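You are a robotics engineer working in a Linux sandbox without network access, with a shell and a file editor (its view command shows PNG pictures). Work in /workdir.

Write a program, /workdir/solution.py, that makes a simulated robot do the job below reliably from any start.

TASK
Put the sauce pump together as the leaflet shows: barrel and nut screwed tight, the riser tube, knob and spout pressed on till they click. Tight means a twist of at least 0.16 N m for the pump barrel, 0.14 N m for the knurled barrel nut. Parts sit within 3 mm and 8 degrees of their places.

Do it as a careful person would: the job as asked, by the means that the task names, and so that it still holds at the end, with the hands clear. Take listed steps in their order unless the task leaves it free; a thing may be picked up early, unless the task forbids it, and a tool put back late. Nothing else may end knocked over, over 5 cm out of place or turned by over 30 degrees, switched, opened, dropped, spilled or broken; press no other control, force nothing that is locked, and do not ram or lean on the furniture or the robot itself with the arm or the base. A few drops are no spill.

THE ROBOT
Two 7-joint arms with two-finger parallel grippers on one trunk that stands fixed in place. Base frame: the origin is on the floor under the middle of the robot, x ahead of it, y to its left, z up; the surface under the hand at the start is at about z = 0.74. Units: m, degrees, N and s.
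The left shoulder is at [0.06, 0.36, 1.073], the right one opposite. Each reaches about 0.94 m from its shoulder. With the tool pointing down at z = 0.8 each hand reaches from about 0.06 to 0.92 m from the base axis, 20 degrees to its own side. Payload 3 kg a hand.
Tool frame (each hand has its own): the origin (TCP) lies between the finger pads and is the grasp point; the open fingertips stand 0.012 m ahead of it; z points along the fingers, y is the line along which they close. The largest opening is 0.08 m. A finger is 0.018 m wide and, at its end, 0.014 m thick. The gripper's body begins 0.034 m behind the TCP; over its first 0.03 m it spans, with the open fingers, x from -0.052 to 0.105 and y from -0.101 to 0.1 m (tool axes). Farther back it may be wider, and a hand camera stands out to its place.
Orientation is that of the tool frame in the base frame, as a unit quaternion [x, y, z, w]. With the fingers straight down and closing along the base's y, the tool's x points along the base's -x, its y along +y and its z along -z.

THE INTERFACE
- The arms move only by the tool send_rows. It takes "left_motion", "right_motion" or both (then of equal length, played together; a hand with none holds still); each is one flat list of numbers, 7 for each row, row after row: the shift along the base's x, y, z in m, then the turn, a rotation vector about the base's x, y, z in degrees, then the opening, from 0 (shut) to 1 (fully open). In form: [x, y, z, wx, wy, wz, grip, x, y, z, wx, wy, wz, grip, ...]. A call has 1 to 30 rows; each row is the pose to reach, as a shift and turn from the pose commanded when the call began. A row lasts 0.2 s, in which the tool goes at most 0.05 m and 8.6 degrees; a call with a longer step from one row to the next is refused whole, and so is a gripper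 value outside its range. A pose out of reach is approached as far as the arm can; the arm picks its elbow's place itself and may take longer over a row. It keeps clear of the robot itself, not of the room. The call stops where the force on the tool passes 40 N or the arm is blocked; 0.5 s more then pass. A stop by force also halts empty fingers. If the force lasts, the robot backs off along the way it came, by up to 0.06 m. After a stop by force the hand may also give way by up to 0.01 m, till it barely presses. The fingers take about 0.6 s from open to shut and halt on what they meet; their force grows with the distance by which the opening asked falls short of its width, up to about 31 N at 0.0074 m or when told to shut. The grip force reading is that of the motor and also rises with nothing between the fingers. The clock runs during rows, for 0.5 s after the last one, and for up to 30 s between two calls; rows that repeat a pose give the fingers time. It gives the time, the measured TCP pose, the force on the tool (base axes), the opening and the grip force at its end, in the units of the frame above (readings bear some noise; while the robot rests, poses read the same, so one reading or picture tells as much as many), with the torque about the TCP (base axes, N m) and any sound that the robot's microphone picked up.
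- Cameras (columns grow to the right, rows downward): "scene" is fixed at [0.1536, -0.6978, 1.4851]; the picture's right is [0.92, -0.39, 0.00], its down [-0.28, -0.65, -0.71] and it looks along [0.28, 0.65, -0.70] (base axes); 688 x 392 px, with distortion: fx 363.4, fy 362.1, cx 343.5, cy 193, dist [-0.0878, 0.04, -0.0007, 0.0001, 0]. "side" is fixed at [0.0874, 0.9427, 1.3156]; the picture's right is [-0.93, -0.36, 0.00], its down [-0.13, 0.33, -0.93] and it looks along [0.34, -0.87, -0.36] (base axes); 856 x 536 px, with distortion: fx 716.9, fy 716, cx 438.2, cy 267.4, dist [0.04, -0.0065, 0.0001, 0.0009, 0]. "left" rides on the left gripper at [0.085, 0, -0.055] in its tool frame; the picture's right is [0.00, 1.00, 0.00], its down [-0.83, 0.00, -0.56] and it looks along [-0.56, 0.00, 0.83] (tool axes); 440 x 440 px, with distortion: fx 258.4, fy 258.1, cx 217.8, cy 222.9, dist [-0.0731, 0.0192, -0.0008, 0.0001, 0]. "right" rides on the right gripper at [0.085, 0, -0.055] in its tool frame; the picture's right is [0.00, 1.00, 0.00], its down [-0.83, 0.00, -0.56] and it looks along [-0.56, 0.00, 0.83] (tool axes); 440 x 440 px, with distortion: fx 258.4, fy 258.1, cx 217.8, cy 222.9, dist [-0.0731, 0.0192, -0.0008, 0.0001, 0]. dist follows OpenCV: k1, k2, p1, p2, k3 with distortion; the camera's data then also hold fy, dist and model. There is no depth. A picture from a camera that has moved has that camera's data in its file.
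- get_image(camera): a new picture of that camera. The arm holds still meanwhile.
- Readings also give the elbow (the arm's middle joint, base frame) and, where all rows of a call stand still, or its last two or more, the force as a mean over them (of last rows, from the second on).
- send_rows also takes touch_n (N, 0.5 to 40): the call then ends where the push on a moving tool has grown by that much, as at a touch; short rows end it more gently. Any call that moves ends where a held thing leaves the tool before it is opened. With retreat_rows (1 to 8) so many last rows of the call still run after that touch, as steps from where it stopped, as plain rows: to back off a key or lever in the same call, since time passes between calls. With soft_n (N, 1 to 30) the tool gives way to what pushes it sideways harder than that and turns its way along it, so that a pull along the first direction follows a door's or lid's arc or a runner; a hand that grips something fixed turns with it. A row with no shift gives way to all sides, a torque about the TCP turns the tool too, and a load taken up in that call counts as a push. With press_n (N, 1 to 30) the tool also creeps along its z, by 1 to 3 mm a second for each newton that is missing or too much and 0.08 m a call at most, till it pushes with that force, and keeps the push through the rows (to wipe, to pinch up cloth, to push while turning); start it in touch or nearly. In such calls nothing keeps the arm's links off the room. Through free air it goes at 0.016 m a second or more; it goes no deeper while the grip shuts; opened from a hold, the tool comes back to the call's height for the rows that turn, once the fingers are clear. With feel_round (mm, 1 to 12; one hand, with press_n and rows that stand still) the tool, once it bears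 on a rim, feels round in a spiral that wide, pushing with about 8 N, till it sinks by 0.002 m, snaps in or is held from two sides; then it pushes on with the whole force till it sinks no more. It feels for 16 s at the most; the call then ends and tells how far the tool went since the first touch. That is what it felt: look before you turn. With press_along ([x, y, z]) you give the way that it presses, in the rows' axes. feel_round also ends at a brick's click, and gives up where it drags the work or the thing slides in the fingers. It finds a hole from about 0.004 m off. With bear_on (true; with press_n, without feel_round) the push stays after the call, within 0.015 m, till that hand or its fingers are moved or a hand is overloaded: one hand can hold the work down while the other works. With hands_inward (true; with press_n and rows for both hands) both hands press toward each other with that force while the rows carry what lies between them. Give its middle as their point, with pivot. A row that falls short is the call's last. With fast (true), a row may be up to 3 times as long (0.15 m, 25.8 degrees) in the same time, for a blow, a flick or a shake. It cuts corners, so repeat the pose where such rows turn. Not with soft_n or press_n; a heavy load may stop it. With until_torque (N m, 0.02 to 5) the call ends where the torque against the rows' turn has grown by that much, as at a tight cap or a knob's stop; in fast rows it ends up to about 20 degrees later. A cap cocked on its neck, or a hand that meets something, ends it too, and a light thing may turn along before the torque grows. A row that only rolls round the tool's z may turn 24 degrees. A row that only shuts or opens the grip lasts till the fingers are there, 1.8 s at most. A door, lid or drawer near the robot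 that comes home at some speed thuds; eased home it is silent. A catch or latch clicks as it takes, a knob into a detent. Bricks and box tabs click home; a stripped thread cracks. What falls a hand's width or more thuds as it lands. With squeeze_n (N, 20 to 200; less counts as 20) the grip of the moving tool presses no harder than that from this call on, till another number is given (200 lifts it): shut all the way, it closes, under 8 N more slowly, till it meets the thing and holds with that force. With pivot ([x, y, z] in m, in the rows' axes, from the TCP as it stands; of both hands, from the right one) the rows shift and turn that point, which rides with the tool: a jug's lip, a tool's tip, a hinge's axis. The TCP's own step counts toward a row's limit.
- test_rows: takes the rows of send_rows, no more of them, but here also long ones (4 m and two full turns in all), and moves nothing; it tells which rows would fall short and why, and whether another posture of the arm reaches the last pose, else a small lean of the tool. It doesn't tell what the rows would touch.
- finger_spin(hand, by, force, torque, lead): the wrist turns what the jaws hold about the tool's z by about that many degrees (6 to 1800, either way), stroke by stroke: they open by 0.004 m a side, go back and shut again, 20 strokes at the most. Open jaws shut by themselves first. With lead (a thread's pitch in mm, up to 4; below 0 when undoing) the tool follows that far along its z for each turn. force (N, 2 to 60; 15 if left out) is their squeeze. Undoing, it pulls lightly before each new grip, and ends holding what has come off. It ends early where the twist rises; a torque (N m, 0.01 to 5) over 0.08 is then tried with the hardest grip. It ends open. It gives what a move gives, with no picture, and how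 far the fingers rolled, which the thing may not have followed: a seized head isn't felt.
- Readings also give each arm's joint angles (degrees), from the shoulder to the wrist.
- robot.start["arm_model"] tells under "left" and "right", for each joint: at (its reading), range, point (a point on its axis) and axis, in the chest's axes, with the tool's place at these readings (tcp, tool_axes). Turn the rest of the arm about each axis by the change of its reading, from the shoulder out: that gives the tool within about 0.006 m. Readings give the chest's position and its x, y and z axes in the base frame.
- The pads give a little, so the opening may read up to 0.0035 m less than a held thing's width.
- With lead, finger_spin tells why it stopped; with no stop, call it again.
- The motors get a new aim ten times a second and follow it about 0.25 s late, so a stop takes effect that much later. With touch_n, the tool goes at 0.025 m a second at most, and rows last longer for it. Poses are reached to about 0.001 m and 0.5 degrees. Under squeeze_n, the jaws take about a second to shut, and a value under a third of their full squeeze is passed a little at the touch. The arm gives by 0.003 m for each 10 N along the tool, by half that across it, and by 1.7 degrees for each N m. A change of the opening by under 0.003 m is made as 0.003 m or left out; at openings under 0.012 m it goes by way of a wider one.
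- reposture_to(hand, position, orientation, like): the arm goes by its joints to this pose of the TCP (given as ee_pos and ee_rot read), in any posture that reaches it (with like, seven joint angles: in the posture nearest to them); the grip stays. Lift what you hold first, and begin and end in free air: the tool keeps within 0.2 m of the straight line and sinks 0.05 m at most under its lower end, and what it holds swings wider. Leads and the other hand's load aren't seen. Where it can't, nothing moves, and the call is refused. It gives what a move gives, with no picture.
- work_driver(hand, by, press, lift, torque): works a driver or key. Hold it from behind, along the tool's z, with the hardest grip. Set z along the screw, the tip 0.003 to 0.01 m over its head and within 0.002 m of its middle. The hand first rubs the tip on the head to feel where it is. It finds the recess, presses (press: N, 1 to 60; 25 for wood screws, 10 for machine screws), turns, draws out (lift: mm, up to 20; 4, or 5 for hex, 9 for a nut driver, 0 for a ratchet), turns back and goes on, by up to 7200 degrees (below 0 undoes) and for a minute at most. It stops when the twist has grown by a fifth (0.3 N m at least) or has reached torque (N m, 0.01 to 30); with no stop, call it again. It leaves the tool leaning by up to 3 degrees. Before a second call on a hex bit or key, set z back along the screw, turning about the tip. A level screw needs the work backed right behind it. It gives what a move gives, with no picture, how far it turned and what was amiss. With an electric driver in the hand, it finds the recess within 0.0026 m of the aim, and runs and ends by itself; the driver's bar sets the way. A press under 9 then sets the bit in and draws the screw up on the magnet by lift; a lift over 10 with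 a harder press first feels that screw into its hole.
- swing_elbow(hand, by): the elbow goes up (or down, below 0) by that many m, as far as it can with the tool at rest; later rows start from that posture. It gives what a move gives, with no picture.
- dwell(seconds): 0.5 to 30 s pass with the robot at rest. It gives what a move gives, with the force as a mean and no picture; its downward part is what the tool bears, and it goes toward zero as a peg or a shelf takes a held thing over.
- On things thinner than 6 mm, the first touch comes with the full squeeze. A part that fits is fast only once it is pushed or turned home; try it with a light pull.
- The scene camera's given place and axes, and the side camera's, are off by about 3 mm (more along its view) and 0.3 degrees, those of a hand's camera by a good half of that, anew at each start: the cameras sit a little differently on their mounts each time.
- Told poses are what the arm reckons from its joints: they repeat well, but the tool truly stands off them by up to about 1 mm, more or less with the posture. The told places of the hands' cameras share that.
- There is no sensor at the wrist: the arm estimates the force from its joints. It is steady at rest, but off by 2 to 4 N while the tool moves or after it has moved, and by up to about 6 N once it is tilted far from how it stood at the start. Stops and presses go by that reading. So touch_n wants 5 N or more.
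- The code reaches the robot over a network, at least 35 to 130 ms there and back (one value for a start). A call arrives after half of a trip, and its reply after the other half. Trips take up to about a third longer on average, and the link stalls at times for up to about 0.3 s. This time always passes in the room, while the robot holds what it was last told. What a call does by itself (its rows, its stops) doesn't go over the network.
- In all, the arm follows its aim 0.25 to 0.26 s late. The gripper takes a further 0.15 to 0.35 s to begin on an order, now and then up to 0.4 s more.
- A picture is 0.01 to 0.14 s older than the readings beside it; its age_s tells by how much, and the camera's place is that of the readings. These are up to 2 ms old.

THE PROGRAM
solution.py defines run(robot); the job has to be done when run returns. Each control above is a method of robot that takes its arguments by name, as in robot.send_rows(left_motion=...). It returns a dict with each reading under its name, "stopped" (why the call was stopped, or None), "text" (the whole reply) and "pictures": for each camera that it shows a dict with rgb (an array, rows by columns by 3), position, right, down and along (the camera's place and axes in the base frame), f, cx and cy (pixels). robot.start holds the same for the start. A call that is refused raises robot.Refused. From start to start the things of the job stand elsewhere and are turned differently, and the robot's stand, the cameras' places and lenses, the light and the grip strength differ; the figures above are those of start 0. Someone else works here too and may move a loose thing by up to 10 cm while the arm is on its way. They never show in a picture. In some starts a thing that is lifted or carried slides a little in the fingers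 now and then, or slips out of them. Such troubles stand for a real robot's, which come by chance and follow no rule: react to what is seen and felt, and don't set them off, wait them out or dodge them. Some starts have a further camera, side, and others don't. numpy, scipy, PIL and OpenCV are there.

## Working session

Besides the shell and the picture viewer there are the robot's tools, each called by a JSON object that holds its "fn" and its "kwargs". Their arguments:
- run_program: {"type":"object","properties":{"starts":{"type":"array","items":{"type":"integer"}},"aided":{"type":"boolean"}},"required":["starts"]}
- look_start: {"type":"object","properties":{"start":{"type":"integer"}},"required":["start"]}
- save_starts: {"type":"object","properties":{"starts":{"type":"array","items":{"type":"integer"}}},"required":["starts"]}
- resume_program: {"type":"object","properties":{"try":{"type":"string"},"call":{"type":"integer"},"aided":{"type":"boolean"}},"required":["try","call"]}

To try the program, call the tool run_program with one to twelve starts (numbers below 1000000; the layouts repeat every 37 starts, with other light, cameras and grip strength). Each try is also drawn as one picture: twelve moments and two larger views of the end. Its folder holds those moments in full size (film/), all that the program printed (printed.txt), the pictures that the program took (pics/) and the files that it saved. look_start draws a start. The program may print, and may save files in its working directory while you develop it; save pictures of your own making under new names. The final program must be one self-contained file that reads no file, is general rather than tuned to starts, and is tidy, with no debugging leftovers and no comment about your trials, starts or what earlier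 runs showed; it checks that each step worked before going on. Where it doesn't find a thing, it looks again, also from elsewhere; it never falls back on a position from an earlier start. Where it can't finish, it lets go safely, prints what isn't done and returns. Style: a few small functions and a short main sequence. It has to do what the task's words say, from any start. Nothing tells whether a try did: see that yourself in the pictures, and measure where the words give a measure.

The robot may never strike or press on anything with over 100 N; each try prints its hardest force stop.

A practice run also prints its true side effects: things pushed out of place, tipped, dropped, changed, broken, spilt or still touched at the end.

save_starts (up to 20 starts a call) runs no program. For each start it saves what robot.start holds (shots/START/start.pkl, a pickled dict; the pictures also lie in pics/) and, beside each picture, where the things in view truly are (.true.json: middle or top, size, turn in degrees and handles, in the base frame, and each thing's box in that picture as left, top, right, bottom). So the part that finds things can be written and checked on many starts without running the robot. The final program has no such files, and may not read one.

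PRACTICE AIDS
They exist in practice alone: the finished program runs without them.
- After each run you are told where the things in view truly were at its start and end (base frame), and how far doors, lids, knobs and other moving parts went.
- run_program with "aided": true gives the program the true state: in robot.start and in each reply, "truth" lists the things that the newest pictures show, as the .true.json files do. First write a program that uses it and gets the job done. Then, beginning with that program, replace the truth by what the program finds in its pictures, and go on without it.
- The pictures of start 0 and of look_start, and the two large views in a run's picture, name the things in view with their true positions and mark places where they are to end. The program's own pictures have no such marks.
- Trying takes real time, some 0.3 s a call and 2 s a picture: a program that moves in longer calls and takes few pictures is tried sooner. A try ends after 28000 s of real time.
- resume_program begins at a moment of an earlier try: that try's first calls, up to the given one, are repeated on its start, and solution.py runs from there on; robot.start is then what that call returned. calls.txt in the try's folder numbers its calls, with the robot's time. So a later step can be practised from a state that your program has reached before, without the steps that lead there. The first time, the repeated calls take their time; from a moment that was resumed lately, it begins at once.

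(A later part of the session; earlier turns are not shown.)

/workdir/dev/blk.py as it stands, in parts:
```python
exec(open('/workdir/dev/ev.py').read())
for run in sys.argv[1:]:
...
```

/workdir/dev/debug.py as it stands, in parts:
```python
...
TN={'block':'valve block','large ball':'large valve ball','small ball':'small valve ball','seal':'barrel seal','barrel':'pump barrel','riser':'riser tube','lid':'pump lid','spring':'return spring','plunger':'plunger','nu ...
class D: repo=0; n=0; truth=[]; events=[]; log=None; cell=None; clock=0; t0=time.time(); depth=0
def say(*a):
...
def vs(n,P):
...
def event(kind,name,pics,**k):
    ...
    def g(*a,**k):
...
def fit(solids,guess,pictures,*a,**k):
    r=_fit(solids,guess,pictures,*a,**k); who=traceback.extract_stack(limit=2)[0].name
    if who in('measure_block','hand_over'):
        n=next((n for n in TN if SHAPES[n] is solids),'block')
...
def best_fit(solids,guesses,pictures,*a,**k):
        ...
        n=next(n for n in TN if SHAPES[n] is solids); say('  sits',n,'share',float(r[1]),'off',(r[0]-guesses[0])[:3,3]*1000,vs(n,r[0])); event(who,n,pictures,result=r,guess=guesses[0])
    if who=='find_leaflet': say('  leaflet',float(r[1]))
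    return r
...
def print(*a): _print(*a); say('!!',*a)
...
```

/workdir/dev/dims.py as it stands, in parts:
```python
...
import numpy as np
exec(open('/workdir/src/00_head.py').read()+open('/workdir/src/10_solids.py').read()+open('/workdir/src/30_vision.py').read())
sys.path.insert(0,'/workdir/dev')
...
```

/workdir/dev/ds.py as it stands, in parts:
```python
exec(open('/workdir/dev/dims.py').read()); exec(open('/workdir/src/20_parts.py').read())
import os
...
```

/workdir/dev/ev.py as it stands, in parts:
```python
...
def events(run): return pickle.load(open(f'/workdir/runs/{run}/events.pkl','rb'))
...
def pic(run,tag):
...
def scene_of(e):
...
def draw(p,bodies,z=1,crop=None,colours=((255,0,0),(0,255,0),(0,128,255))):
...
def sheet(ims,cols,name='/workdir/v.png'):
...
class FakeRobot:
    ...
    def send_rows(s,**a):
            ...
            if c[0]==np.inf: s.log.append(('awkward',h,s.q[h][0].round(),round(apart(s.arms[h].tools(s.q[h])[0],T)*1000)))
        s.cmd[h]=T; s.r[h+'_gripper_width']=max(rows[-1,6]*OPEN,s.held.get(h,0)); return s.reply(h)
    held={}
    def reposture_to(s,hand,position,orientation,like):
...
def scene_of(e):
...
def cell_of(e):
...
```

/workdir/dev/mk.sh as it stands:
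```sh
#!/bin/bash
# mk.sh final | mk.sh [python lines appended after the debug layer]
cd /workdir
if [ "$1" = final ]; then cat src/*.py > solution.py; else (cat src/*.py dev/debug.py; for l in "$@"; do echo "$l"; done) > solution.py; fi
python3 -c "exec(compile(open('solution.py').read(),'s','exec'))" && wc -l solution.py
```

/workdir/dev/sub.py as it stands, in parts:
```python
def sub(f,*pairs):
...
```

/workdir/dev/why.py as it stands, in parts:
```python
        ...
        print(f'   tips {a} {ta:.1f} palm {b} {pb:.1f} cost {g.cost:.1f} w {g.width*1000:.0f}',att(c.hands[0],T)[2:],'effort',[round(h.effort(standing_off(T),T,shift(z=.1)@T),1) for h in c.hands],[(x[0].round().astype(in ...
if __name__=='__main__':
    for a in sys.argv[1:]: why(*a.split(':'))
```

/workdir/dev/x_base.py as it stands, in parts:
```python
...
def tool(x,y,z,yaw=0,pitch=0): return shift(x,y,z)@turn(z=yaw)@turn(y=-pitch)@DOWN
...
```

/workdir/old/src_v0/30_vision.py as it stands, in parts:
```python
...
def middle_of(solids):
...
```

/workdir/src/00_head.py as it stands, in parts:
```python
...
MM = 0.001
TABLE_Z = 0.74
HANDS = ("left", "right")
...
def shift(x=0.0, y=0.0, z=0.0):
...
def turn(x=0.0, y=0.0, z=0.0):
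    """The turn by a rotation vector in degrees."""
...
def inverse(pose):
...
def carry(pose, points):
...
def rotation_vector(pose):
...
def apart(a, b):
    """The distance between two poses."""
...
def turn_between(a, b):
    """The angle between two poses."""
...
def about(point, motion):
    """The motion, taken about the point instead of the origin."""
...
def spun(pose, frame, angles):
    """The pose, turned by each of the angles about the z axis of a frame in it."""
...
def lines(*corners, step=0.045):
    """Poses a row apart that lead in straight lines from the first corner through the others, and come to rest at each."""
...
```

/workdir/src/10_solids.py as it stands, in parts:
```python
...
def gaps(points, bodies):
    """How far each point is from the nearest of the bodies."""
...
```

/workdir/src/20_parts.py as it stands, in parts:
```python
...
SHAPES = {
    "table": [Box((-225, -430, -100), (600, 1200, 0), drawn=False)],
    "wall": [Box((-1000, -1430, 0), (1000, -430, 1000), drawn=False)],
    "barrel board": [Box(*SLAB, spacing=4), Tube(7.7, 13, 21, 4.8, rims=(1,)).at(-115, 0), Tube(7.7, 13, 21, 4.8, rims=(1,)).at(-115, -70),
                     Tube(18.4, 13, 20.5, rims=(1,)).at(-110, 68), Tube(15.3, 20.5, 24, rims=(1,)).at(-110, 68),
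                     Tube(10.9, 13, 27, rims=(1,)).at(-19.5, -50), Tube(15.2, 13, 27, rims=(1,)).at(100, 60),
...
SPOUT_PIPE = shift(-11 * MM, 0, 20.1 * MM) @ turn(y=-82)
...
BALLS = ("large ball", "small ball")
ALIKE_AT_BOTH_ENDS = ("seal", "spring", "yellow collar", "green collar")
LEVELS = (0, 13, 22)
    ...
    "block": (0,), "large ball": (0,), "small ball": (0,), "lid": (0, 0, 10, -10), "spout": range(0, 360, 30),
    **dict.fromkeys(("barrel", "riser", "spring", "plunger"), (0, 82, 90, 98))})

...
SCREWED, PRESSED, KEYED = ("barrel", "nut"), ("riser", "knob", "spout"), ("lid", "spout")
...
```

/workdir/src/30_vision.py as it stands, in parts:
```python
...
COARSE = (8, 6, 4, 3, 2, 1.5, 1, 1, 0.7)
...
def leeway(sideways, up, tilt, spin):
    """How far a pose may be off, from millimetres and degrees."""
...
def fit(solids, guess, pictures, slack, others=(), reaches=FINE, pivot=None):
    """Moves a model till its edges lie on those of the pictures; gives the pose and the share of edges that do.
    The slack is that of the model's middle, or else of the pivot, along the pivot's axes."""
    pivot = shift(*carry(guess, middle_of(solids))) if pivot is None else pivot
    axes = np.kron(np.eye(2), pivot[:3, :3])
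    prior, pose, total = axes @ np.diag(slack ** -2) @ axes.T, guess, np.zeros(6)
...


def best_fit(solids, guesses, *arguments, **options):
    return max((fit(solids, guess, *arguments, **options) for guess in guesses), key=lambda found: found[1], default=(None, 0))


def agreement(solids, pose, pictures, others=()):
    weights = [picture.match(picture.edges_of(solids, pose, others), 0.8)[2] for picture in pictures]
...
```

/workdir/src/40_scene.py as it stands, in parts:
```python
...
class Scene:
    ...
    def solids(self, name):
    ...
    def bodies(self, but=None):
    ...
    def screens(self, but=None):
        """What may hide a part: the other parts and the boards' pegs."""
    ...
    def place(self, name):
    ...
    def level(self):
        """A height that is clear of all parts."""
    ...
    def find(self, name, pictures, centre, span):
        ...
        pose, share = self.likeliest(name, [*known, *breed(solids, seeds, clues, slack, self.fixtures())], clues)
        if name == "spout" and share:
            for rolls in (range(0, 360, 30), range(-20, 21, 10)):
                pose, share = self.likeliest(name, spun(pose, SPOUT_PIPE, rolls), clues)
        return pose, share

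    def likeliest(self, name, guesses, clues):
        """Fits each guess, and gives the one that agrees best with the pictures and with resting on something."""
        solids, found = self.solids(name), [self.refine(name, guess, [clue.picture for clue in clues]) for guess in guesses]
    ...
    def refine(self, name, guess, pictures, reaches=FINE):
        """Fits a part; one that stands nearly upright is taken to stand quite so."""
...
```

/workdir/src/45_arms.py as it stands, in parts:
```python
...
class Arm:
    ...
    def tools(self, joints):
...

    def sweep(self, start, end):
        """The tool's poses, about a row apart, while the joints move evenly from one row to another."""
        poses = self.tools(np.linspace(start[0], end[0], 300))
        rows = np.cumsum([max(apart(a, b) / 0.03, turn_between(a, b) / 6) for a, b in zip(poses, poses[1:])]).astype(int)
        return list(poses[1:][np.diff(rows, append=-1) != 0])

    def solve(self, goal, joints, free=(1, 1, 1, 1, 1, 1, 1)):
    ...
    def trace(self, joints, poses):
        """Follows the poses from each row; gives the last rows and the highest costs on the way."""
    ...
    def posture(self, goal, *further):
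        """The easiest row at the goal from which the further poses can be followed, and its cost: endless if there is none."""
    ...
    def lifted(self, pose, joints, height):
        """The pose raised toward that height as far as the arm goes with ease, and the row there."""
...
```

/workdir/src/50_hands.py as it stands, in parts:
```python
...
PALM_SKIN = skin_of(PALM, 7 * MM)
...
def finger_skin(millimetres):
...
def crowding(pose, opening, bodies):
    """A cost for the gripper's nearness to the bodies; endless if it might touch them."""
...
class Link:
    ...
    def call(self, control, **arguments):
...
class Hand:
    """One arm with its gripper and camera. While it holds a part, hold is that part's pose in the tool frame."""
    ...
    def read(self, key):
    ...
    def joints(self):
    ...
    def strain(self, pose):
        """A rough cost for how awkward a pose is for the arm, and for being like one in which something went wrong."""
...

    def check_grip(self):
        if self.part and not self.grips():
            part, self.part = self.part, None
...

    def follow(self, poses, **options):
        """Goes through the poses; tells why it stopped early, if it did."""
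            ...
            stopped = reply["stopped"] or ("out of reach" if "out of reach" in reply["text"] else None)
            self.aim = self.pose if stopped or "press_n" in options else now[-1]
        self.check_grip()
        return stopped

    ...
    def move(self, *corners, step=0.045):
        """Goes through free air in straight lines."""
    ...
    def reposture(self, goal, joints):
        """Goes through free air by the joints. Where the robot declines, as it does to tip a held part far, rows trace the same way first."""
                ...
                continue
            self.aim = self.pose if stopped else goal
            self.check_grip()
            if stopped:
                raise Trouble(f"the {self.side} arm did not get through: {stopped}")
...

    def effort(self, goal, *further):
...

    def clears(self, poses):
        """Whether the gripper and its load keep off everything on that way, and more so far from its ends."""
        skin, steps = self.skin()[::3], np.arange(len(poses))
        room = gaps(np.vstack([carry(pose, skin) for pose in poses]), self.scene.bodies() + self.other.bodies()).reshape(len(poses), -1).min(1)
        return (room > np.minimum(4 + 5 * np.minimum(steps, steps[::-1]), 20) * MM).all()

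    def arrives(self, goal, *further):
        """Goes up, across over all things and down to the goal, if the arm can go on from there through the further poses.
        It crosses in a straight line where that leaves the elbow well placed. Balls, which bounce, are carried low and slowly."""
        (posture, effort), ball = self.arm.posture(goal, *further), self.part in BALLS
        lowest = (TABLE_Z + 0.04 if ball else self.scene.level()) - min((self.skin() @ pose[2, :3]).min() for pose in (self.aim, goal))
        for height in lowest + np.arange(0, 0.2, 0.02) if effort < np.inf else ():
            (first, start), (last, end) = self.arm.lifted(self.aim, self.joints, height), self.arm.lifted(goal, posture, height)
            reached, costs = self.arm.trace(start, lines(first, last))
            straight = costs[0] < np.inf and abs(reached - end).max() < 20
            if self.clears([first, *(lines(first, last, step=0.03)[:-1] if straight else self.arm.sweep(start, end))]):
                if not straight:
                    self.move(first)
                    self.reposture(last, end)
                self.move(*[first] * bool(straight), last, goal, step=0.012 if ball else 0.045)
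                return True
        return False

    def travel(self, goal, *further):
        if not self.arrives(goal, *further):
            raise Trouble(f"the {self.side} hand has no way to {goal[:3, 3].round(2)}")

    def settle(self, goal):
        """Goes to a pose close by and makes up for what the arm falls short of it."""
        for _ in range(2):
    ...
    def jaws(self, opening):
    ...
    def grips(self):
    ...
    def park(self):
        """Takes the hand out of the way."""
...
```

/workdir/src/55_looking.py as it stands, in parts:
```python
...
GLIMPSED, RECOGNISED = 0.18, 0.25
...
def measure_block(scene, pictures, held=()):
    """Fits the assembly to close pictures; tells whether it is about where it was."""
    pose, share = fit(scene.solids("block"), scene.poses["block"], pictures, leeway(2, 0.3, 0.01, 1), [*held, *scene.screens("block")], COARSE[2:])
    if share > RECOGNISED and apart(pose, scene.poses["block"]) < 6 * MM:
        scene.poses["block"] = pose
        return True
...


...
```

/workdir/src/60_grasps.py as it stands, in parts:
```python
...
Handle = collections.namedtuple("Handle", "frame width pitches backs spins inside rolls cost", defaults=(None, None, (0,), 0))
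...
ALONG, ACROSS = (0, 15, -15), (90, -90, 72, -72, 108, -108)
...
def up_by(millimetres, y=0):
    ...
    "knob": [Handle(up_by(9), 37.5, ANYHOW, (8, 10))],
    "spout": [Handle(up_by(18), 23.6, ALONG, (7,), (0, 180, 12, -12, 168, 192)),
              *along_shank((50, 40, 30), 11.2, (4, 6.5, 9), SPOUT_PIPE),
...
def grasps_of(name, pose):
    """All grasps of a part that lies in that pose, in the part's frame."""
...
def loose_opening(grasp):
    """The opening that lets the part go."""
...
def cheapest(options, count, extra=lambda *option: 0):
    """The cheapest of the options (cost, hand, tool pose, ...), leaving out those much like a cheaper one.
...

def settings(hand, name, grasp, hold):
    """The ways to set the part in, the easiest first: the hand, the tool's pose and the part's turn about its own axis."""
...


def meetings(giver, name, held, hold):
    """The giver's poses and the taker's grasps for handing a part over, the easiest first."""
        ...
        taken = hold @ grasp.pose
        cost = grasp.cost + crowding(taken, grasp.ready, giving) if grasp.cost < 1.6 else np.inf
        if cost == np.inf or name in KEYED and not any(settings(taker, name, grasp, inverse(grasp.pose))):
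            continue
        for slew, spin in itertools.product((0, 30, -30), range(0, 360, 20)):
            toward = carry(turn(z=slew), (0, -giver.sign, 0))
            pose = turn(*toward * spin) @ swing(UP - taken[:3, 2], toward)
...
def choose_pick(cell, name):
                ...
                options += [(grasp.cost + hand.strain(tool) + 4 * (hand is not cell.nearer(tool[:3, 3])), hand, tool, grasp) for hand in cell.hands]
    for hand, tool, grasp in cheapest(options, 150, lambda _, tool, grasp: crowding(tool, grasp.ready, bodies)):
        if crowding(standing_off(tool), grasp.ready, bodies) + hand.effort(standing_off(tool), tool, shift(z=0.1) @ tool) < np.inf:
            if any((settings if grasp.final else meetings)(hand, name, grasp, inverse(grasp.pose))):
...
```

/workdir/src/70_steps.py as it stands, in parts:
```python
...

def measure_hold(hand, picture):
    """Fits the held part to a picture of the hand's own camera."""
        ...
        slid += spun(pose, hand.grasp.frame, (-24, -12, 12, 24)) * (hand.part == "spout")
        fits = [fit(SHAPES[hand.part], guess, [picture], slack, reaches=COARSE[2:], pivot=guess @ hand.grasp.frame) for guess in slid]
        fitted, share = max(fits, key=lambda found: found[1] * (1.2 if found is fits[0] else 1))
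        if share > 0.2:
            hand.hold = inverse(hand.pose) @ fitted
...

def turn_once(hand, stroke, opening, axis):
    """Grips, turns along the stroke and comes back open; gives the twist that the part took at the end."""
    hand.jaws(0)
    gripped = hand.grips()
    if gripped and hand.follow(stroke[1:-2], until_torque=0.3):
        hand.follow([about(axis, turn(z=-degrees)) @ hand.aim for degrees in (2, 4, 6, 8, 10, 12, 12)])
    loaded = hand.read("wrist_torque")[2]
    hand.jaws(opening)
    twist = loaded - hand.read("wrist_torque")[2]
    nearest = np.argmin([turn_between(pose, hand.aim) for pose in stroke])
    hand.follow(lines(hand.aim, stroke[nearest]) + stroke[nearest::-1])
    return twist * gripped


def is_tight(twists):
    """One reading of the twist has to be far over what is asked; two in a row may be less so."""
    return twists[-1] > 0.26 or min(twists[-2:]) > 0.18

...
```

```bash
cd /workdir; cat > dev/held.py <<'E'
exec(open('/workdir/dev/ev.py').read())
import time
Hand.check_grip=lambda h:None
def held(run,n,final=True):
    e=[e for e in events(run) if e['kind']=='measure_hold' and e['n']==n][0]
    c=cell_of(e); _,side,w,tool,cam=e['pics'][0]; h=c.hands[HANDS.index(side)]; R=c.link.robot; name=e['name']
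    h.other.park()
    q=h.arm.posture(tool)[0]; R.reposture_to(side,tool[:3,3],Rotation.from_matrix(tool[:3,:3]).as_quat(),q[0]); c.link.readings.update(R.r); h.aim=tool
    h.part=name; h.hold=inverse(tool)@e['result'][0]; h.opening=0; c.link.readings[side+'_gripper_width']=w; R.r[side+'_gripper_width']=w; R.held={side:w}
    h.grasp=min(grasps_of(name,e['result'][0]),key=lambda g:apart(g.pose,inverse(h.hold))*1000+turn_between(g.pose,inverse(h.hold))+g.cost/100)
    return c,h
if __name__=='__main__':
  for a in sys.argv[1:]:
    run,n=a.split(':'); c,h=held(run,int(n)); s=c.scene; name=h.part; print('==',a,name,h.side,h.grasp.cost,h.grasp.final,h.joints.round())
    for lab,hold in(('ideal',inverse(h.grasp.pose)),('measured',h.hold)):
        if h.grasp.final:
            S=list(settings(h,name,h.grasp,hold)); print(lab,len(S))
            rows=[]
            for sp in range(0,1 if name in KEYED else 360,15):
                T=setting_in(name,s.place(name)@turn(z=sp),hold); op=max(loose_opening(h.grasp),h.grasp.width)
                rows.append((sp,round(gaps(carry(T,finger_skin(round(op/MM))),s.bodies(name)).min()*1000,1),round(gaps(carry(T,PALM_SKIN),s.bodies(name)).min()*1000,1),round(h.effort(hovering(s,name,T,hold),T),1)))
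            print('   ',rows)
            if S:
                t=time.time(); print('  arrives',[h.arrives(hovering(s,name,T,hold),T) for _,T,_ in S[:1]],time.time()-t)
        else: print(lab,len(list(meetings(h,name,h.grasp,hold))))
E
python3 dev/held.py 035_start7:513 035_start19:488 035_start18:365 035_start13:419
```

```text
== 035_start7:513 spout left 1.5 True [[ 27.  11.   0. 114.  61.  36. -24.]]
ideal 1
    [(0, np.float64(6.4), np.float64(3.8), np.float64(0.2))]
  arrives [True] 0.06150531768798828
measured 0
    [(0, np.float64(6.5), np.float64(2.3), np.float64(0.2))]
== 035_start19:488 spout left 0.0 True [[ 24.  17.   0. 109.  57.  47.   1.]]
ideal 0
    [(0, np.float64(6.4), np.float64(7.0), np.float64(inf))]
measured 0
    [(0, np.float64(6.3), np.float64(7.7), np.float64(inf))]
== 035_start18:365 green collar right 4.333333333333333 True [[   5.    7.    0.  158. -104.   10.   98.]]
ideal 12
    [(0, np.float64(10.6), np.float64(16.6), np.float64(0.3)), (15, np.float64(10.6), np.float64(16.6), np.float64(0.4)), (30, np.float64(10.6), np.float64(16.6), np.float64(0.4)), (45, np.float64(10.6), np.float64(16.6), np.float64(0.5)), (60, np.float64(10.6), np.float64(16.6), np.float64(0.6)), (75, np.float64(10.6), np.float64(16.6), np.float64(0.7)), (90, np.float64(10.6), np.float64(16.6), np.float64(0.9)), (105, np.float64(10.6), np.float64(16.6), np.float64(1.1)), (120, np.float64(10.6), np.float64(16.6), np.float64(1.0)), (135, np.float64(10.6), np.float64(16.6), np.float64(inf)), (150, np.float64(10.6), np.float64(15.6), np.float64(1.6)), (165, np.float64(10.6), np.float64(15.2), np.float64(1.1)), (180, np.float64(10.6), np.float64(15.3), np.float64(0.8)), (195, np.float64(10.6), np.float64(16.6), np.float64(0.6)), (210, np.float64(10.6), np.float64(16.6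), np.float64(0.5)), (225, np.float64(10.6), np.float64(16.6), np.float64(0.4)), (240, np.float64(10.6), np.float64(16.6), np.float64(0.3)), (255, np.float64(10.6), np.float64(16.6), np.float64(0.2)), (270, np.float64(10.6), np.float64(16.6), np.float64(0.2)), (285, np.float64(10.6), np.float64(16.6), np.float64(0.1)), (300, np.float64(10.6), np.float64(16.6), np.float64(0.0)), (315, np.float64(10.6), np.float64(16.6), np.float64(0.1)), (330, np.float64(10.6), np.float64(16.6), np.float64(0.2)), (345, np.float64(10.6), np.float64(16.6), np.float64(0.2))]
  arrives [True] 0.09032917022705078
measured 12
    [(0, np.float64(10.5), np.float64(17.1), np.float64(0.3)), (15, np.float64(10.5), np.float64(17.1), np.float64(0.4)), (30, np.float64(10.5), np.float64(17.1), np.float64(0.4)), (45, np.float64(10.5), np.float64(17.1), np.float64(0.5)), (60, np.float64(10.5), np.float64(17.1), np.float64(0.6)), (75, np.float64(10.5), np.float64(17.1), np.float64(0.8)), (90, np.float64(10.5), np.float64(17.1), np.float64(0.9)), (105, np.float64(10.5), np.float64(17.1), np.float64(1.1)), (120, np.float64(10.5), np.float64(17.1), np.float64(1.1)), (135, np.float64(10.5), np.float64(17.1), np.float64(inf)), (150, np.float64(10.5), np.float64(15.2), np.float64(1.5)), (165, np.float64(10.5), np.float64(14.6), np.float64(1.0)), (180, np.float64(10.5), np.float64(14.8), np.float64(0.8)), (195, np.float64(10.5), np.float64(17.1), np.float64(0.6)), (210, np.float64(10.5), np.float64(17.1), np.float64(0.5)), (225, np.float64(10.5), np.float64(17.1), np.float64(0.4)), (240, np.float64(10.5), np.float64(17.1), np.float64(0.3)), (255, np.float64(10.5), np.float64(17.1), np.float64(0.2)), (270, np.float64(10.5), np.float64(17.1), np.float64(0.2)), (285, np.float64(10.5), np.float64(17.1), np.float64(0.1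)), (300, np.float64(10.5), np.float64(17.1), np.float64(0.0)), (315, np.float64(10.5), np.float64(17.1), np.float64(0.1)), (330, np.float64(10.5), np.float64(17.1), np.float64(0.2)), (345, np.float64(10.5), np.float64(17.1), np.float64(0.2))]
  arrives [True] 0.027159690856933594
== 035_start13:419 spout right 12.333333333333334 False [[-13.  23.   0. 134.  21.  20. -67.]]
ideal 27
measured 0
```

```bash
cd /workdir; cp -r src src_bak3; cat dev/sub.py; python3 - <<'E'
exec(open('dev/sub.py').read())
sub('src/50_hands.py',
(('    def clears(self, poses):','    def travel(self'),'''    def clears(self, poses):
        """Whether the gripper and its load keep off everything on that way, and more so far from its ends."""
        skin, steps = self.skin()[::3], np.arange(len(poses))
        points = np.reshape([carry(pose, skin) for pose in poses], (-1, 3))
        room = gaps(points, self.scene.bodies() + self.other.bodies()).reshape(len(poses), len(skin)).min(1)
        return (room > np.minimum(9 + 5 * np.minimum(steps, steps[::-1]), 20) * MM).all()

    def arrives(self, goal, *further):
        """Goes up, across over all things and down to the goal, if the arm can go on from there through the further poses.
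        It crosses in a straight line where that leaves the elbow well placed, and swings up from the shoulder where the tool
        can't rise far enough. Balls, which bounce, are carried low and slowly."""
        (posture, effort), ball = self.arm.posture(goal, *further), self.part in BALLS
        lowest = (TABLE_Z + 0.04 if ball else self.scene.level()) - min((self.skin() @ pose[2, :3]).min() for pose in (self.aim, goal))
        for rise, swung in [(rise, 0) for rise in np.arange(0, 0.2, 0.02)] + [(0, 8), (0, 16), (0, 28)] if effort < np.inf else ():
            (first, start), (last, end) = self.arm.lifted(self.aim, self.joints, lowest + rise), self.arm.lifted(goal, posture, lowest + rise)
            reached, costs = self.arm.trace(start, lines(first, last))
            straight = not swung and costs[0] < np.inf and abs(reached - end).max() < 20
            between = [row - (0, swung, 0, 0, 0, 0, 0) for row in (start, end) if swung]
            if self.clears(lines(first, last, step=0.03)[:-2] if straight else self.arm.sweep(start, *between, end)[:-1]):
                if not straight:
                    self.move(first)
                    for row in between:
                        self.reposture(self.arm.tools(row)[0], row)
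                    self.reposture(last, end)
                self.move(*[first] * bool(straight), last, goal, step=0.012 if ball else 0.045)
                return True
        return False

'''),
('''            self.aim = self.pose if stopped or "press_n" in options else now[-1]
        self.check_grip()
''','''            self.aim = self.pose if stopped or "press_n" in options else now[-1]
        self.check_grip(stopped)
'''),
('''            self.aim = self.pose if stopped else goal
            self.check_grip()
''','''            self.aim = self.pose if stopped else goal
            self.check_grip(stopped)
'''),
('''    def check_grip(self):
''','''    def check_grip(self, stopped):
        if "left the tool" in str(stopped):
            self.link.call("dwell", seconds=1)
'''))
sub('src/45_arms.py',
('''    def sweep(self, start, end):
        """The tool's poses, about a row apart, while the joints move evenly from one row to another."""
        poses = self.tools(np.linspace(start[0], end[0], 300))
''','''    def sweep(self, *rows):
        """The tool's poses, a short step apart, while the joints move evenly from each row to the next."""
        poses = self.tools(np.vstack([np.linspace(start[0], end[0], 300) for start, end in zip(rows, rows[1:])]))
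'''),
('''        rows = np.cumsum([max(apart(a, b) / 0.03, turn_between(a, b) / 6) for a, b in zip(poses, poses[1:])]).astype(int)
        return list(poses[1:][np.diff(rows, append=-1) != 0])
''','''        steps = np.cumsum([max(apart(a, b) / 0.03, turn_between(a, b) / 6) for a, b in zip(poses, poses[1:])]).astype(int)
        return list(poses[1:][np.diff(steps, append=-1) != 0])
'''))
sub('src/55_looking.py',
('''    pose, share = fit(scene.solids("block"), scene.poses["block"], pictures, leeway(2, 0.3, 0.01, 1), [*held, *scene.screens("block")], COARSE[2:])
    if share > RECOGNISED and apart(pose, scene.poses["block"]) < 6 * MM:
''','''    guesses = spun(scene.poses["block"], np.eye(4), (0, -3, 3, -6, 6, -10))
    pose, share = steady_fit(scene.solids("block"), guesses, pictures, leeway(2, 0.3, 0.01, 1), [*held, *scene.screens("block")], COARSE[2:])
    if share > RECOGNISED and apart(pose, scene.poses["block"]) < 8 * MM:
'''))
E
grep -n "check_grip" dev/*.py
```

```text
def sub(f,*pairs):
    p='/workdir/src/'+f if '/' not in f else '/workdir/'+f; s=open(p).read()
    for a,b in pairs:
        if isinstance(a,tuple):
            i=s.index(a[0]); j=s.index(a[1],i) if a[1] else len(s); s=s[:i]+b+s[j:]
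        else:
            assert s.count(a)==1,(f,a,s.count(a)); s=s.replace(a,b)
    open(p,'w').write(s)
dev/held.py:3:Hand.check_grip=lambda h:None
dev/plan.py:4:Hand.check_grip=lambda h:None
dev/why.py:2:Hand.check_grip=lambda h:None
```

```bash
cd /workdir; sed -i 's/Hand.check_grip=lambda h:None/Hand.check_grip=lambda h,s:None/' dev/*.py; python3 - <<'E'
exec(open('dev/sub.py').read())
sub('30_vision.py',
('''    The slack is that of the model's middle, or else of the pivot, along the pivot's axes."""
    pivot = shift(*carry(guess, middle_of(solids))) if pivot is None else pivot
''','''    The slack is that of the model's middle, or else of the pivot, a frame in the model, along the pivot's axes."""
    pivot = shift(*carry(guess, middle_of(solids))) if pivot is None else guess @ pivot
'''),
(('def best_fit(','def agreement'),'''def best_fit(solids, guesses, *arguments, favour=1.0, **options):
    """The best of the fits from several guesses; the share of the first one counts so many times."""
    fits = [fit(solids, guess, *arguments, **options) for guess in guesses]
    return max(fits, key=lambda found: found[1] * (favour if found is fits[0] else 1), default=(None, 0))


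'''))
sub('55_looking.py',
('''    guesses = spun(scene.poses["block"], np.eye(4), (0, -3, 3, -6, 6, -10))
    pose, share = steady_fit(scene.solids("block"), guesses, pictures, leeway(2, 0.3, 0.01, 1), [*held, *scene.screens("block")], COARSE[2:])
''','''    guesses, screens = spun(scene.poses["block"], np.eye(4), (0, -3, 3, -6, 6, -10)), [*held, *scene.screens("block")]
    pose, share = best_fit(scene.solids("block"), guesses, pictures, leeway(2, 0.3, 0.01, 1), screens, COARSE[2:], favour=1.1)
'''))
sub('70_steps.py',
('''        fits = [fit(SHAPES[hand.part], guess, [picture], slack, reaches=COARSE[2:], pivot=guess @ hand.grasp.frame) for guess in slid]
        fitted, share = max(fits, key=lambda found: found[1] * (1.2 if found is fits[0] else 1))
''','''        fitted, share = best_fit(SHAPES[hand.part], slid, [picture], slack, reaches=COARSE[2:], pivot=hand.grasp.frame, favour=1.2)
'''))
sub('dev/debug.py',
("    if who in('measure_block','hand_over'):","    if who in('hand_over',):"),
("    if who=='find_leaflet':","""    if who=='measure_block':
        say('  fit',who,'share',float(r[1]),'moved',(r[0]-guesses[0])[:3,3]*1000,'turned',float(turn_between(r[0],guesses[0])),vs('block',r[0])); event(who,'block',pictures,guess=guesses[0],result=r,screens=a[1])
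    if who=='find_leaflet':"""))
sub('60_grasps.py',
('Handle(up_by(18), 23.6, ALONG, (7,),','Handle(up_by(18), 23.6, ALONG, (7, 9),'),
(('def settings(','def meetings'),'''def setting_cost(hand, name, grasp, hold, tool):
    """A cost for the gripper's nearness to the assembly at that pose, and for the arm's effort."""
    room = crowding(tool, max(loose_opening(grasp), grasp.width), hand.scene.bodies(name))
    return room + hand.effort(hovering(hand.scene, name, tool, hold), tool) / 2 if room < np.inf else room


def settings(hand, name, grasp, hold):
    """The ways to set the part in, the easiest first: the hand, the tool's pose and the part's turn about its own axis."""
    options = []
    for spin in [turn(z=spin) for spin in range(0, 1 if name in KEYED else 360, 15)]:
        tool = setting_in(name, hand.scene.place(name) @ spin, hold)
        options.append((hand.strain(tool), hand, tool, spin))
    return cheapest(options, 12, lambda _, tool, spin: setting_cost(hand, name, grasp, hold, tool))


def keyed_cost(hand, name, grasp):
    """What a grasp will cost when a part that goes in only one way round is set in."""
    if name not in KEYED or not grasp.final:
        return 0
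    tool = setting_in(name, hand.scene.place(name), inverse(grasp.pose))
    return hand.strain(tool) + setting_cost(hand, name, grasp, inverse(grasp.pose), tool)


'''),
('''        cost = grasp.cost + crowding(taken, grasp.ready, giving) if grasp.cost < 1.6 else np.inf
        if cost == np.inf or name in KEYED and not any(settings(taker, name, grasp, inverse(grasp.pose))):
            continue
        for slew, spin in itertools.product((0, 30, -30), range(0, 360, 20)):
''','''        cost = grasp.cost + crowding(taken, grasp.ready, giving) if grasp.cost < 2.3 else np.inf
        cost += keyed_cost(taker, name, grasp) if cost < np.inf else 0
        for slew, spin in itertools.product((0, 30, -30), range(0, 360, 20)) if cost < np.inf else ():
'''),
('''    for hand, tool, grasp in cheapest(options, 150, lambda _, tool, grasp: crowding(tool, grasp.ready, bodies)):
''','''    for hand, tool, grasp in cheapest(options, 150, lambda hand, tool, grasp: crowding(tool, grasp.ready, bodies) + min(keyed_cost(hand, name, grasp), 8)):
'''))
E
python3 dev/held.py 035_start13:419 ; grep -A14 "== riser" runs/035_start11/log.txt | cut -c1-170; grep -B8 -A8 "missed the riser" runs/035_start11/log.txt | cut -c1-170
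```

```text
== 035_start13:419 spout right 12.333333333333334 False [[-13.  23.   0. 134.  21.  20. -67.]]
ideal 27
measured 26
[145 357s 693r] == riser
[150 370s 707r]  find riser 0.04 share 0.27 err [-5.4  1.2  1.7] tilt 88.3/86
[150 370s 709r]  pick riser left [0.829 0.021 0.777] lean [  2. -30.] yaw -173 PASS cost 12.0 crowd 0.6
[154 382s 718r]   refine pick riser 3 share 0.25 err [-5.4  1.8  1.9] tilt 88.1/86
[154 382s 718r]   refine pick riser 1 share 0.22 err [-5.3  2.   2. ] tilt 87.8/86
[157 387s 722r]   creep left 0.6 z 778.1 calls 1 F [0.7, 1.0, -2.2]
[158 388s 724r]   jaws 0.0 -> 0.0 Mz -0.02 0.01
[159 389s 725r]   jaws 19.5 -> 19.9 Mz 0.01 0.13
[160 393s 728r]   creep left -0.43 z 812.5 calls 1 F [2.0, 0.0, 0.4]
[160 393s 728r] !! Trying again: the left hand missed the riser: 1 mm short, 0 mm open.
[165 408s 746r]  find riser 0.04 share 0.48 err [0.1 0.4 1.1] tilt 86.8/86
[165 408s 749r]  pick riser left [0.833 0.024 0.777] lean [  0. -30.] yaw -173 PASS cost 12.0 crowd 0.61
[169 421s 758r]   refine pick riser 3 share 0.48 err [ 0.2 -0.1  0.8] tilt 86.9/86
[169 421s 758r]   refine pick riser 1 share 0.53 err [ 0.1 -0.5 -0.3] tilt 86.0/86
[172 426s 762r]   creep left -0.43 z 776.1 calls 1 F [1.9, 0.9, -0.5]
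[150 370s 707r]  find riser 0.04 share 0.27 err [-5.4  1.2  1.7] tilt 88.3/86
[150 370s 709r]  pick riser left [0.829 0.021 0.777] lean [  2. -30.] yaw -173 PASS cost 12.0 crowd 0.6
[154 382s 718r]   refine pick riser 3 share 0.25 err [-5.4  1.8  1.9] tilt 88.1/86
[154 382s 718r]   refine pick riser 1 share 0.22 err [-5.3  2.   2. ] tilt 87.8/86
[157 387s 722r]   creep left 0.6 z 778.1 calls 1 F [0.7, 1.0, -2.2]
[158 388s 724r]   jaws 0.0 -> 0.0 Mz -0.02 0.01
[159 389s 725r]   jaws 19.5 -> 19.9 Mz 0.01 0.13
[160 393s 728r]   creep left -0.43 z 812.5 calls 1 F [2.0, 0.0, 0.4]
[160 393s 728r] !! Trying again: the left hand missed the riser: 1 mm short, 0 mm open.
[165 408s 746r]  find riser 0.04 share 0.48 err [0.1 0.4 1.1] tilt 86.8/86
[165 408s 749r]  pick riser left [0.833 0.024 0.777] lean [  0. -30.] yaw -173 PASS cost 12.0 crowd 0.61
[169 421s 758r]   refine pick riser 3 share 0.48 err [ 0.2 -0.1  0.8] tilt 86.9/86
[169 421s 758r]   refine pick riser 1 share 0.53 err [ 0.1 -0.5 -0.3] tilt 86.0/86
[172 426s 762r]   creep left -0.43 z 776.1 calls 1 F [1.9, 0.9, -0.5]
[173 427s 763r]   jaws 0.0 -> 3.2 Mz -0.06 -0.07
[175 428s 765r]   hold riser share 0.46 moved(tool) [ 0.08 -0.01  2.45] turned 0.11 err [-0.4 -0.5 -1.2] tilt 86.8/87
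[178 435s 772r]  meeting left [ 0.58  -0.     0.995] lean [-45.  -0.] yaw 180 right [ 0.58  -0.042  1.001] lean [45. -0.] yaw 90 0.0
```

```bash
cd /workdir; cat dev/refind.py; python3 - <<'E'
exec(open('dev/sub.py').read())
sub('40_scene.py',
('''        if name == "spout" and share:
            for rolls in (range(0, 360, 30), range(-20, 21, 10)):
                pose, share = self.likeliest(name, spun(pose, SPOUT_PIPE, rolls), clues)
        return pose, share
''','''        if name == "spout" and share:
            for rolls in (range(0, 360, 30), range(-20, 21, 10)):
                pose, share = self.likeliest(name, spun(pose, SPOUT_PIPE, rolls), clues)
        if name in LONG and share:
            pose, share = self.likeliest(name, [pose @ shift(z=slid * MM) for slid in range(-9, 10, 3)], clues)
        return pose, share
'''))
sub('20_parts.py',
('''ALIKE_AT_BOTH_ENDS =''','''LONG = ("barrel", "riser", "spring", "plunger")
ALIKE_AT_BOTH_ENDS ='''),
('dict.fromkeys(("barrel", "riser", "spring", "plunger"),','dict.fromkeys(LONG,'))
E
timeout 550 python3 dev/refind.py "e['name'] in ('riser','spring') and e['span']<0.1" 035_start11 035_start7 035_start10 035_start20 035_start12 035_start13 035_start15
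```

```text
exec(open('/workdir/dev/ev.py').read())
import time,multiprocessing as mp
def err(n,P,truth):
    l=[t for t in truth if t['name']==TN[n]]
    if P is None or not l: return 999
    c=carry(P,middle_of(SHAPES[n])); t=min(l,key=lambda t:np.linalg.norm(c-t['centre']))
    a=angle(P[:3,2],UP)
    return np.linalg.norm(c-t['centre'])*1000+(0 if n in BALLS else max(0,min(abs(a-t['tilt']),abs(180-a-t['tilt']) if n in ALIKE_AT_BOTH_ENDS else 999)-5))
def one(job):
    run,i=job; e=events(run)[i]; s=scene_of(e); pics=[pic(run,t) for t in e['pics']]; t=time.time()
    P,sh=s.find(e['name'],pics,e['centre'],e['span'])
    return run,e['n'],e['name'],e['span'],err(e['name'],e['result'][0],e['truth']),e['result'][1],err(e['name'],P,e['truth']),sh,time.time()-t
if __name__=='__main__':
    cond=eval('lambda e:'+sys.argv[1]); jobs=[(r,i) for r in sys.argv[2:] for i,e in enumerate(events(r)) if e['kind']=='find' and cond(e)]
    with mp.Pool(2) as p: res=p.map(one,jobs,1)
    for r in res:
        if r[4]>5 or r[6]>5 or r[7]<0.3: print('%s %d %s %.2f old %.1f/%.2f new %.1f/%.2f %.1fs'%r)
    print(len(res),'median err',np.median([r[6] for r in res]).round(1),'time',np.mean([r[8] for r in res]).round(1))
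035_start11 150 riser 0.04 old 5.8/0.27 new 5.8/0.30 2.2s
17 median err 1.0 time 2.2
```

```bash
cd /workdir; python3 - <<'E'
exec(open('dev/ev.py').read())
run='035_start11'
e=[e for e in events(run) if e['kind']=='find' and e['n']==150][0]; e2=[e for e in events(run) if e['kind']=='find' and e['n']==165][0]
s=scene_of(e); pics=[pic(run,t) for t in e['pics']]; pics2=[pic(run,t) for t in e2['pics']]
print([t for t in e['truth'] if t['name']=='riser tube'],[t for t in e2['truth'] if t['name']=='riser tube'])
P=e['result'][0]; Q=e2['result'][0]; print(P.round(3),Q.round(3))
c=carry(P,(0,0,.07))
sheet([draw(p,[(SHAPES['riser'],X)],3,(c,80)) for ps,X in((pics,P),(pics2,Q)) for p in ps],2)
for d in range(-9,10,3): print(d,s.refine('riser',P@shift(z=d*MM),pics)[1])
E
```

```text
[{'name': 'riser tube', 'centre': [0.845, 0.03, 0.755], 'size': [0.032, 0.032, 0.137], 'yaw': 5.0, 'tilt': 86, 'foot_top_z': [0.732, 0.778]}] [{'name': 'riser tube', 'centre': [0.844, 0.033, 0.755], 'size': [0.032, 0.032, 0.137], 'yaw': 6.0, 'tilt': 86, 'foot_top_z': [0.734, 0.777]}]
[[ 0.989  0.081  0.121  0.831]
 [ 0.119  0.039 -0.992  0.099]
 [-0.085  0.996  0.029  0.755]
 [ 0.     0.     0.     1.   ]] [[ 0.978  0.18   0.102  0.837]
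 [ 0.089  0.074 -0.993  0.101]
 [-0.186  0.981  0.057  0.752]
 [ 0.     0.     0.     1.   ]]
-9 0.2295883381495173
-6 0.24884349452595111
-3 0.2684974933967555
0 0.2815668481916529
3 0.2967878327363684
6 0.2788573331882854
9 0.24778805773158682
```

View /workdir/v.png

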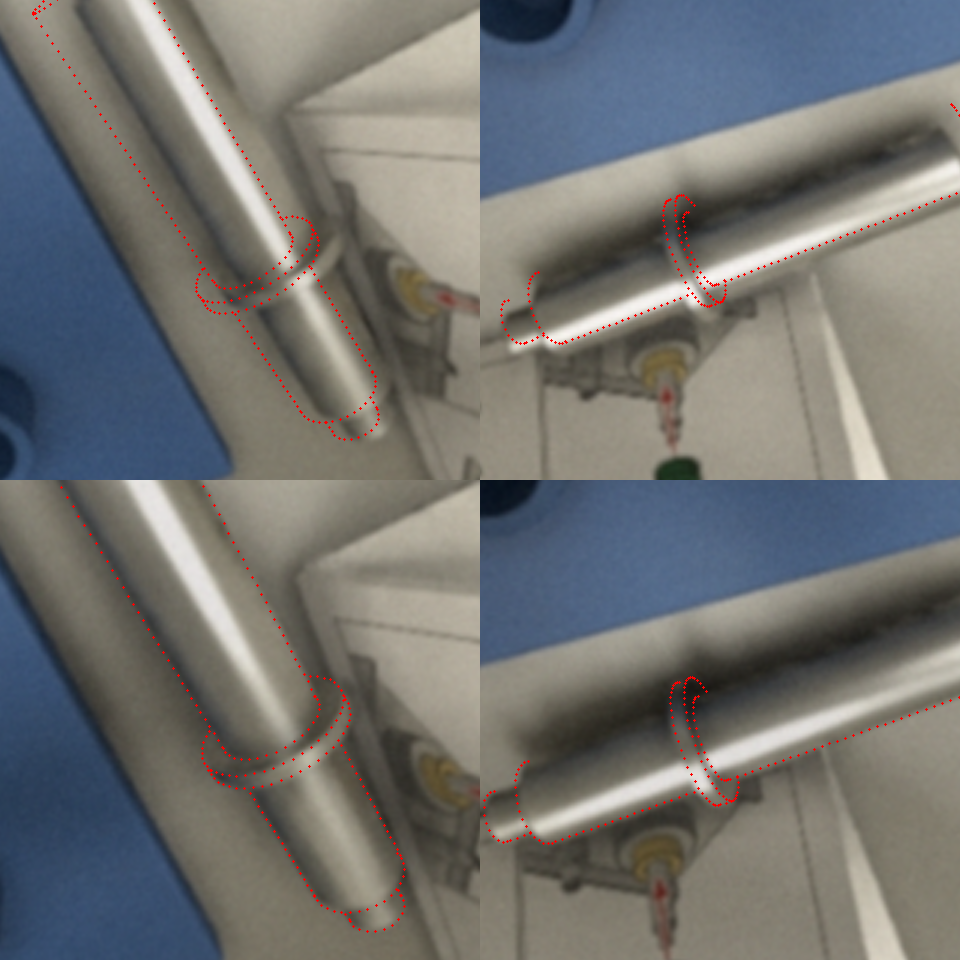

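```bash
cd /workdir; python3 - <<'E'
exec(open('dev/sub.py').read())
sub('40_scene.py',
('''[pose @ shift(z=slid * MM) for slid in range(-9, 10, 3)]''','''[shift(x * MM, y * MM) @ pose for x, y in itertools.product((0, 5, -5), repeat=2)]'''))
E
timeout 570 python3 dev/refind.py "e['name'] in LONG" 035_start11 035_start7 035_start10 035_start20 035_start12 035_start13 035_start15
```

```text
035_start11 22 riser 0.33 old 6.5/0.30 new 1.5/0.41 4.1s
035_start11 150 riser 0.04 old 5.8/0.27 new 1.0/0.45 2.1s
035_start7 274 spring 0.33 old 287.7/0.15 new 199.5/0.16 3.4s
035_start7 282 spring 0.33 old 8.9/0.37 new 4.9/0.35 3.8s
035_start10 22 riser 0.33 old 0.7/0.40 new 36.9/0.29 3.9s
035_start20 22 riser 0.33 old 3.2/0.34 new 13.1/0.31 3.8s
035_start12 22 spring 0.33 old 1.2/0.28 new 1.5/0.29 4.6s
035_start13 22 riser 0.33 old 2.0/0.33 new 5.9/0.24 3.8s
62 median err 1.1 time 3.5
```

```bash
cd /workdir; python3 - <<'E'
exec(open('dev/sub.py').read())
sub('70_steps.py',
(('def turn_once(','def is_tight'),'''def turn_once(hand, stroke, opening, axis):
    """Grips, turns along the stroke and comes back open; gives the twist that the part took at the end.
    The hand bears down while it turns, so that the block stays put."""
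    hand.jaws(0)
    gripped, bearing = hand.grips(), shift(z=-3 * MM)
    if gripped and hand.follow([bearing @ pose for pose in stroke[1:-2]], until_torque=0.3):
        hand.follow([bearing @ about(axis, turn(z=-degrees)) @ hand.aim for degrees in (2, 4, 6, 8, 10, 12, 12)])
    loaded = hand.read("wrist_torque")[2]
    hand.aim = hand.pose
    hand.jaws(opening)
    twist = loaded - hand.read("wrist_torque")[2]
    nearest = np.argmin([turn_between(pose, hand.aim) for pose in stroke])
    hand.follow(lines(hand.aim, stroke[nearest]) + stroke[nearest::-1])
    return twist * gripped


'''))
E
cat > dev/x_screw.py <<'E'
def turn_once(hand, stroke, opening, axis):
    hand.jaws(0); f0=hand.read('contact_force'); z0=hand.pose[2,3]
    gripped, bearing = hand.grips(), shift(z=-3 * MM)
    st=gripped and hand.follow([bearing @ pose for pose in stroke[1:-2]], until_torque=0.3)
    if st:
        hand.follow([bearing @ about(axis, turn(z=-degrees)) @ hand.aim for degrees in (2, 4, 6, 8, 10, 12, 12)])
    loaded = hand.read("wrist_torque")[2]; P=hand.pose; f1=hand.read('contact_force'); A=hand.aim
    r=hand.link.call('dwell',seconds=0.5); l2=hand.read("wrist_torque")[2]
    hand.follow([shift(z=hand.pose[2,3]-hand.aim[2,3])@hand.aim]); l3=hand.read("wrist_torque")[2]
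    hand.jaws(opening)
    twist = loaded - hand.read("wrist_torque")[2]; Q=hand.pose; u1=hand.read("wrist_torque")[2]
    hand.link.call('dwell',seconds=0.5); u2=hand.read("wrist_torque")[2]
    hand.link.call('get_image',camera='scene')
    say('TW',bool(st),'loaded',loaded,l2,l3,'un',u1,u2,'give',float(rotation_vector(P@inverse(A))[2]),float(rotation_vector(Q@inverse(A))[2]),'dz',float((P-A)[2,3]*1000),'F',f0,f1,hand.read('contact_force'),[(t['name'][:6],t['centre'],t['yaw']) for t in D.truth if t['name'] in('valve block',TN[D.name])])
    nearest = np.argmin([turn_between(pose, hand.aim) for pose in stroke])
    hand.follow(lines(hand.aim, stroke[nearest]) + stroke[nearest::-1])
    return twist * gripped
def is_tight(t): return sum(x>0.25 for x in t)>=4
E
dev/mk.sh "RESUME=('035_start16',89)" "ONLY=['barrel']" "D.name='barrel'" "$(cat dev/x_screw.py)"
```

```text
1852 solution.py
```

{"fn": "resume_program", "kwargs": {"try": "035_start16", "call": 89, "aided": true}}

```text
start 16: the program crashed; ended at 559 s after 204 calls; force stops 0; side effects: none; picture: runs/036_start16/film.png
truly, at the start (base frame, m): valve block middle [0.652, -0.063, 0.764], turned -102.0 degrees; large valve ball middle [0.54, 0.165, 0.771], turned -90.0 degrees; small valve ball middle [0.54, 0.095, 0.767], turned -90.0 degrees; barrel seal middle [0.545, 0.233, 0.764], turned -90.0 degrees; pump lid middle [0.755, -0.275, 0.772], turned -90.0 degrees; return spring middle [0.527, 0.308, 0.767], turned -104.0 degrees; plunger middle [0.598, 0.134, 0.807], turned 84.0 degrees; portion collar middle [0.668, -0.3, 0.759], turned -163.0 degrees; portion collar middle [0.578, -0.295, 0.759], turned -85.0 degrees; pump barrel middle [0.755, 0.225, 0.798], turned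 -90.0 degrees; riser tube middle [0.755, 0.115, 0.821], turned -90.0 degrees; knurled barrel nut middle [0.645, -0.21, 0.762], turned -90.0 degrees; plunger knob middle [0.531, -0.212, 0.765], turned -123.0 degrees; sauce spout middle [0.606, -0.399, 0.756], turned -73.0 degrees; lid board middle [0.655, -0.275, 0.752], turned -90.0 degrees; barrel board middle [0.655, 0.165, 0.757], turned -90.0 degrees
truly, at the end (base frame, m): valve block middle [0.648, -0.062, 0.764], turned -110.0 degrees; large valve ball middle [0.655, -0.04, 0.757], turned -91.0 degrees; small valve ball middle [0.635, -0.101, 0.76], turned -57.0 degrees; barrel seal middle [0.656, -0.039, 0.773], turned -127.0 degrees; pump lid middle [0.755, -0.275, 0.772], turned -90.0 degrees; return spring middle [0.527, 0.308, 0.767], turned -104.0 degrees; plunger middle [0.598, 0.134, 0.807], turned 84.0 degrees; portion collar middle [0.668, -0.3, 0.759], turned -163.0 degrees; portion collar middle [0.578, -0.295, 0.759], turned -85.0 degrees; pump barrel middle [0.656, -0.039, 0.821], turned -98.0 degrees; riser tube middle [0.755, 0.115, 0.821], turned -90.0 degrees; knurled barrel nut middle [0.645, -0.21, 0.762], turned -90.0 degrees; plunger knob middle [0.531, -0.212, 0.765], turned -123.0 degrees; sauce spout middle [0.606, -0.399, 0.756], turned -73.0 degrees
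Trying again: the barrel did not get tight.
The pump is assembled.
Traceback (most recent call last):
  File "solution.py", line 1831, in run
    say('end; repostures',D.repo); pickle.dump(D.events,open('events.pkl','wb'))
                                   ~~~~~~~~~~~^^^^^^^^^^^^^^^^^^^^^^^^^^^^^^^^^^
_pickle.PicklingError: Can't pickle <class '<run_path>.Tube'>: import of module '<run_path>' failed
```

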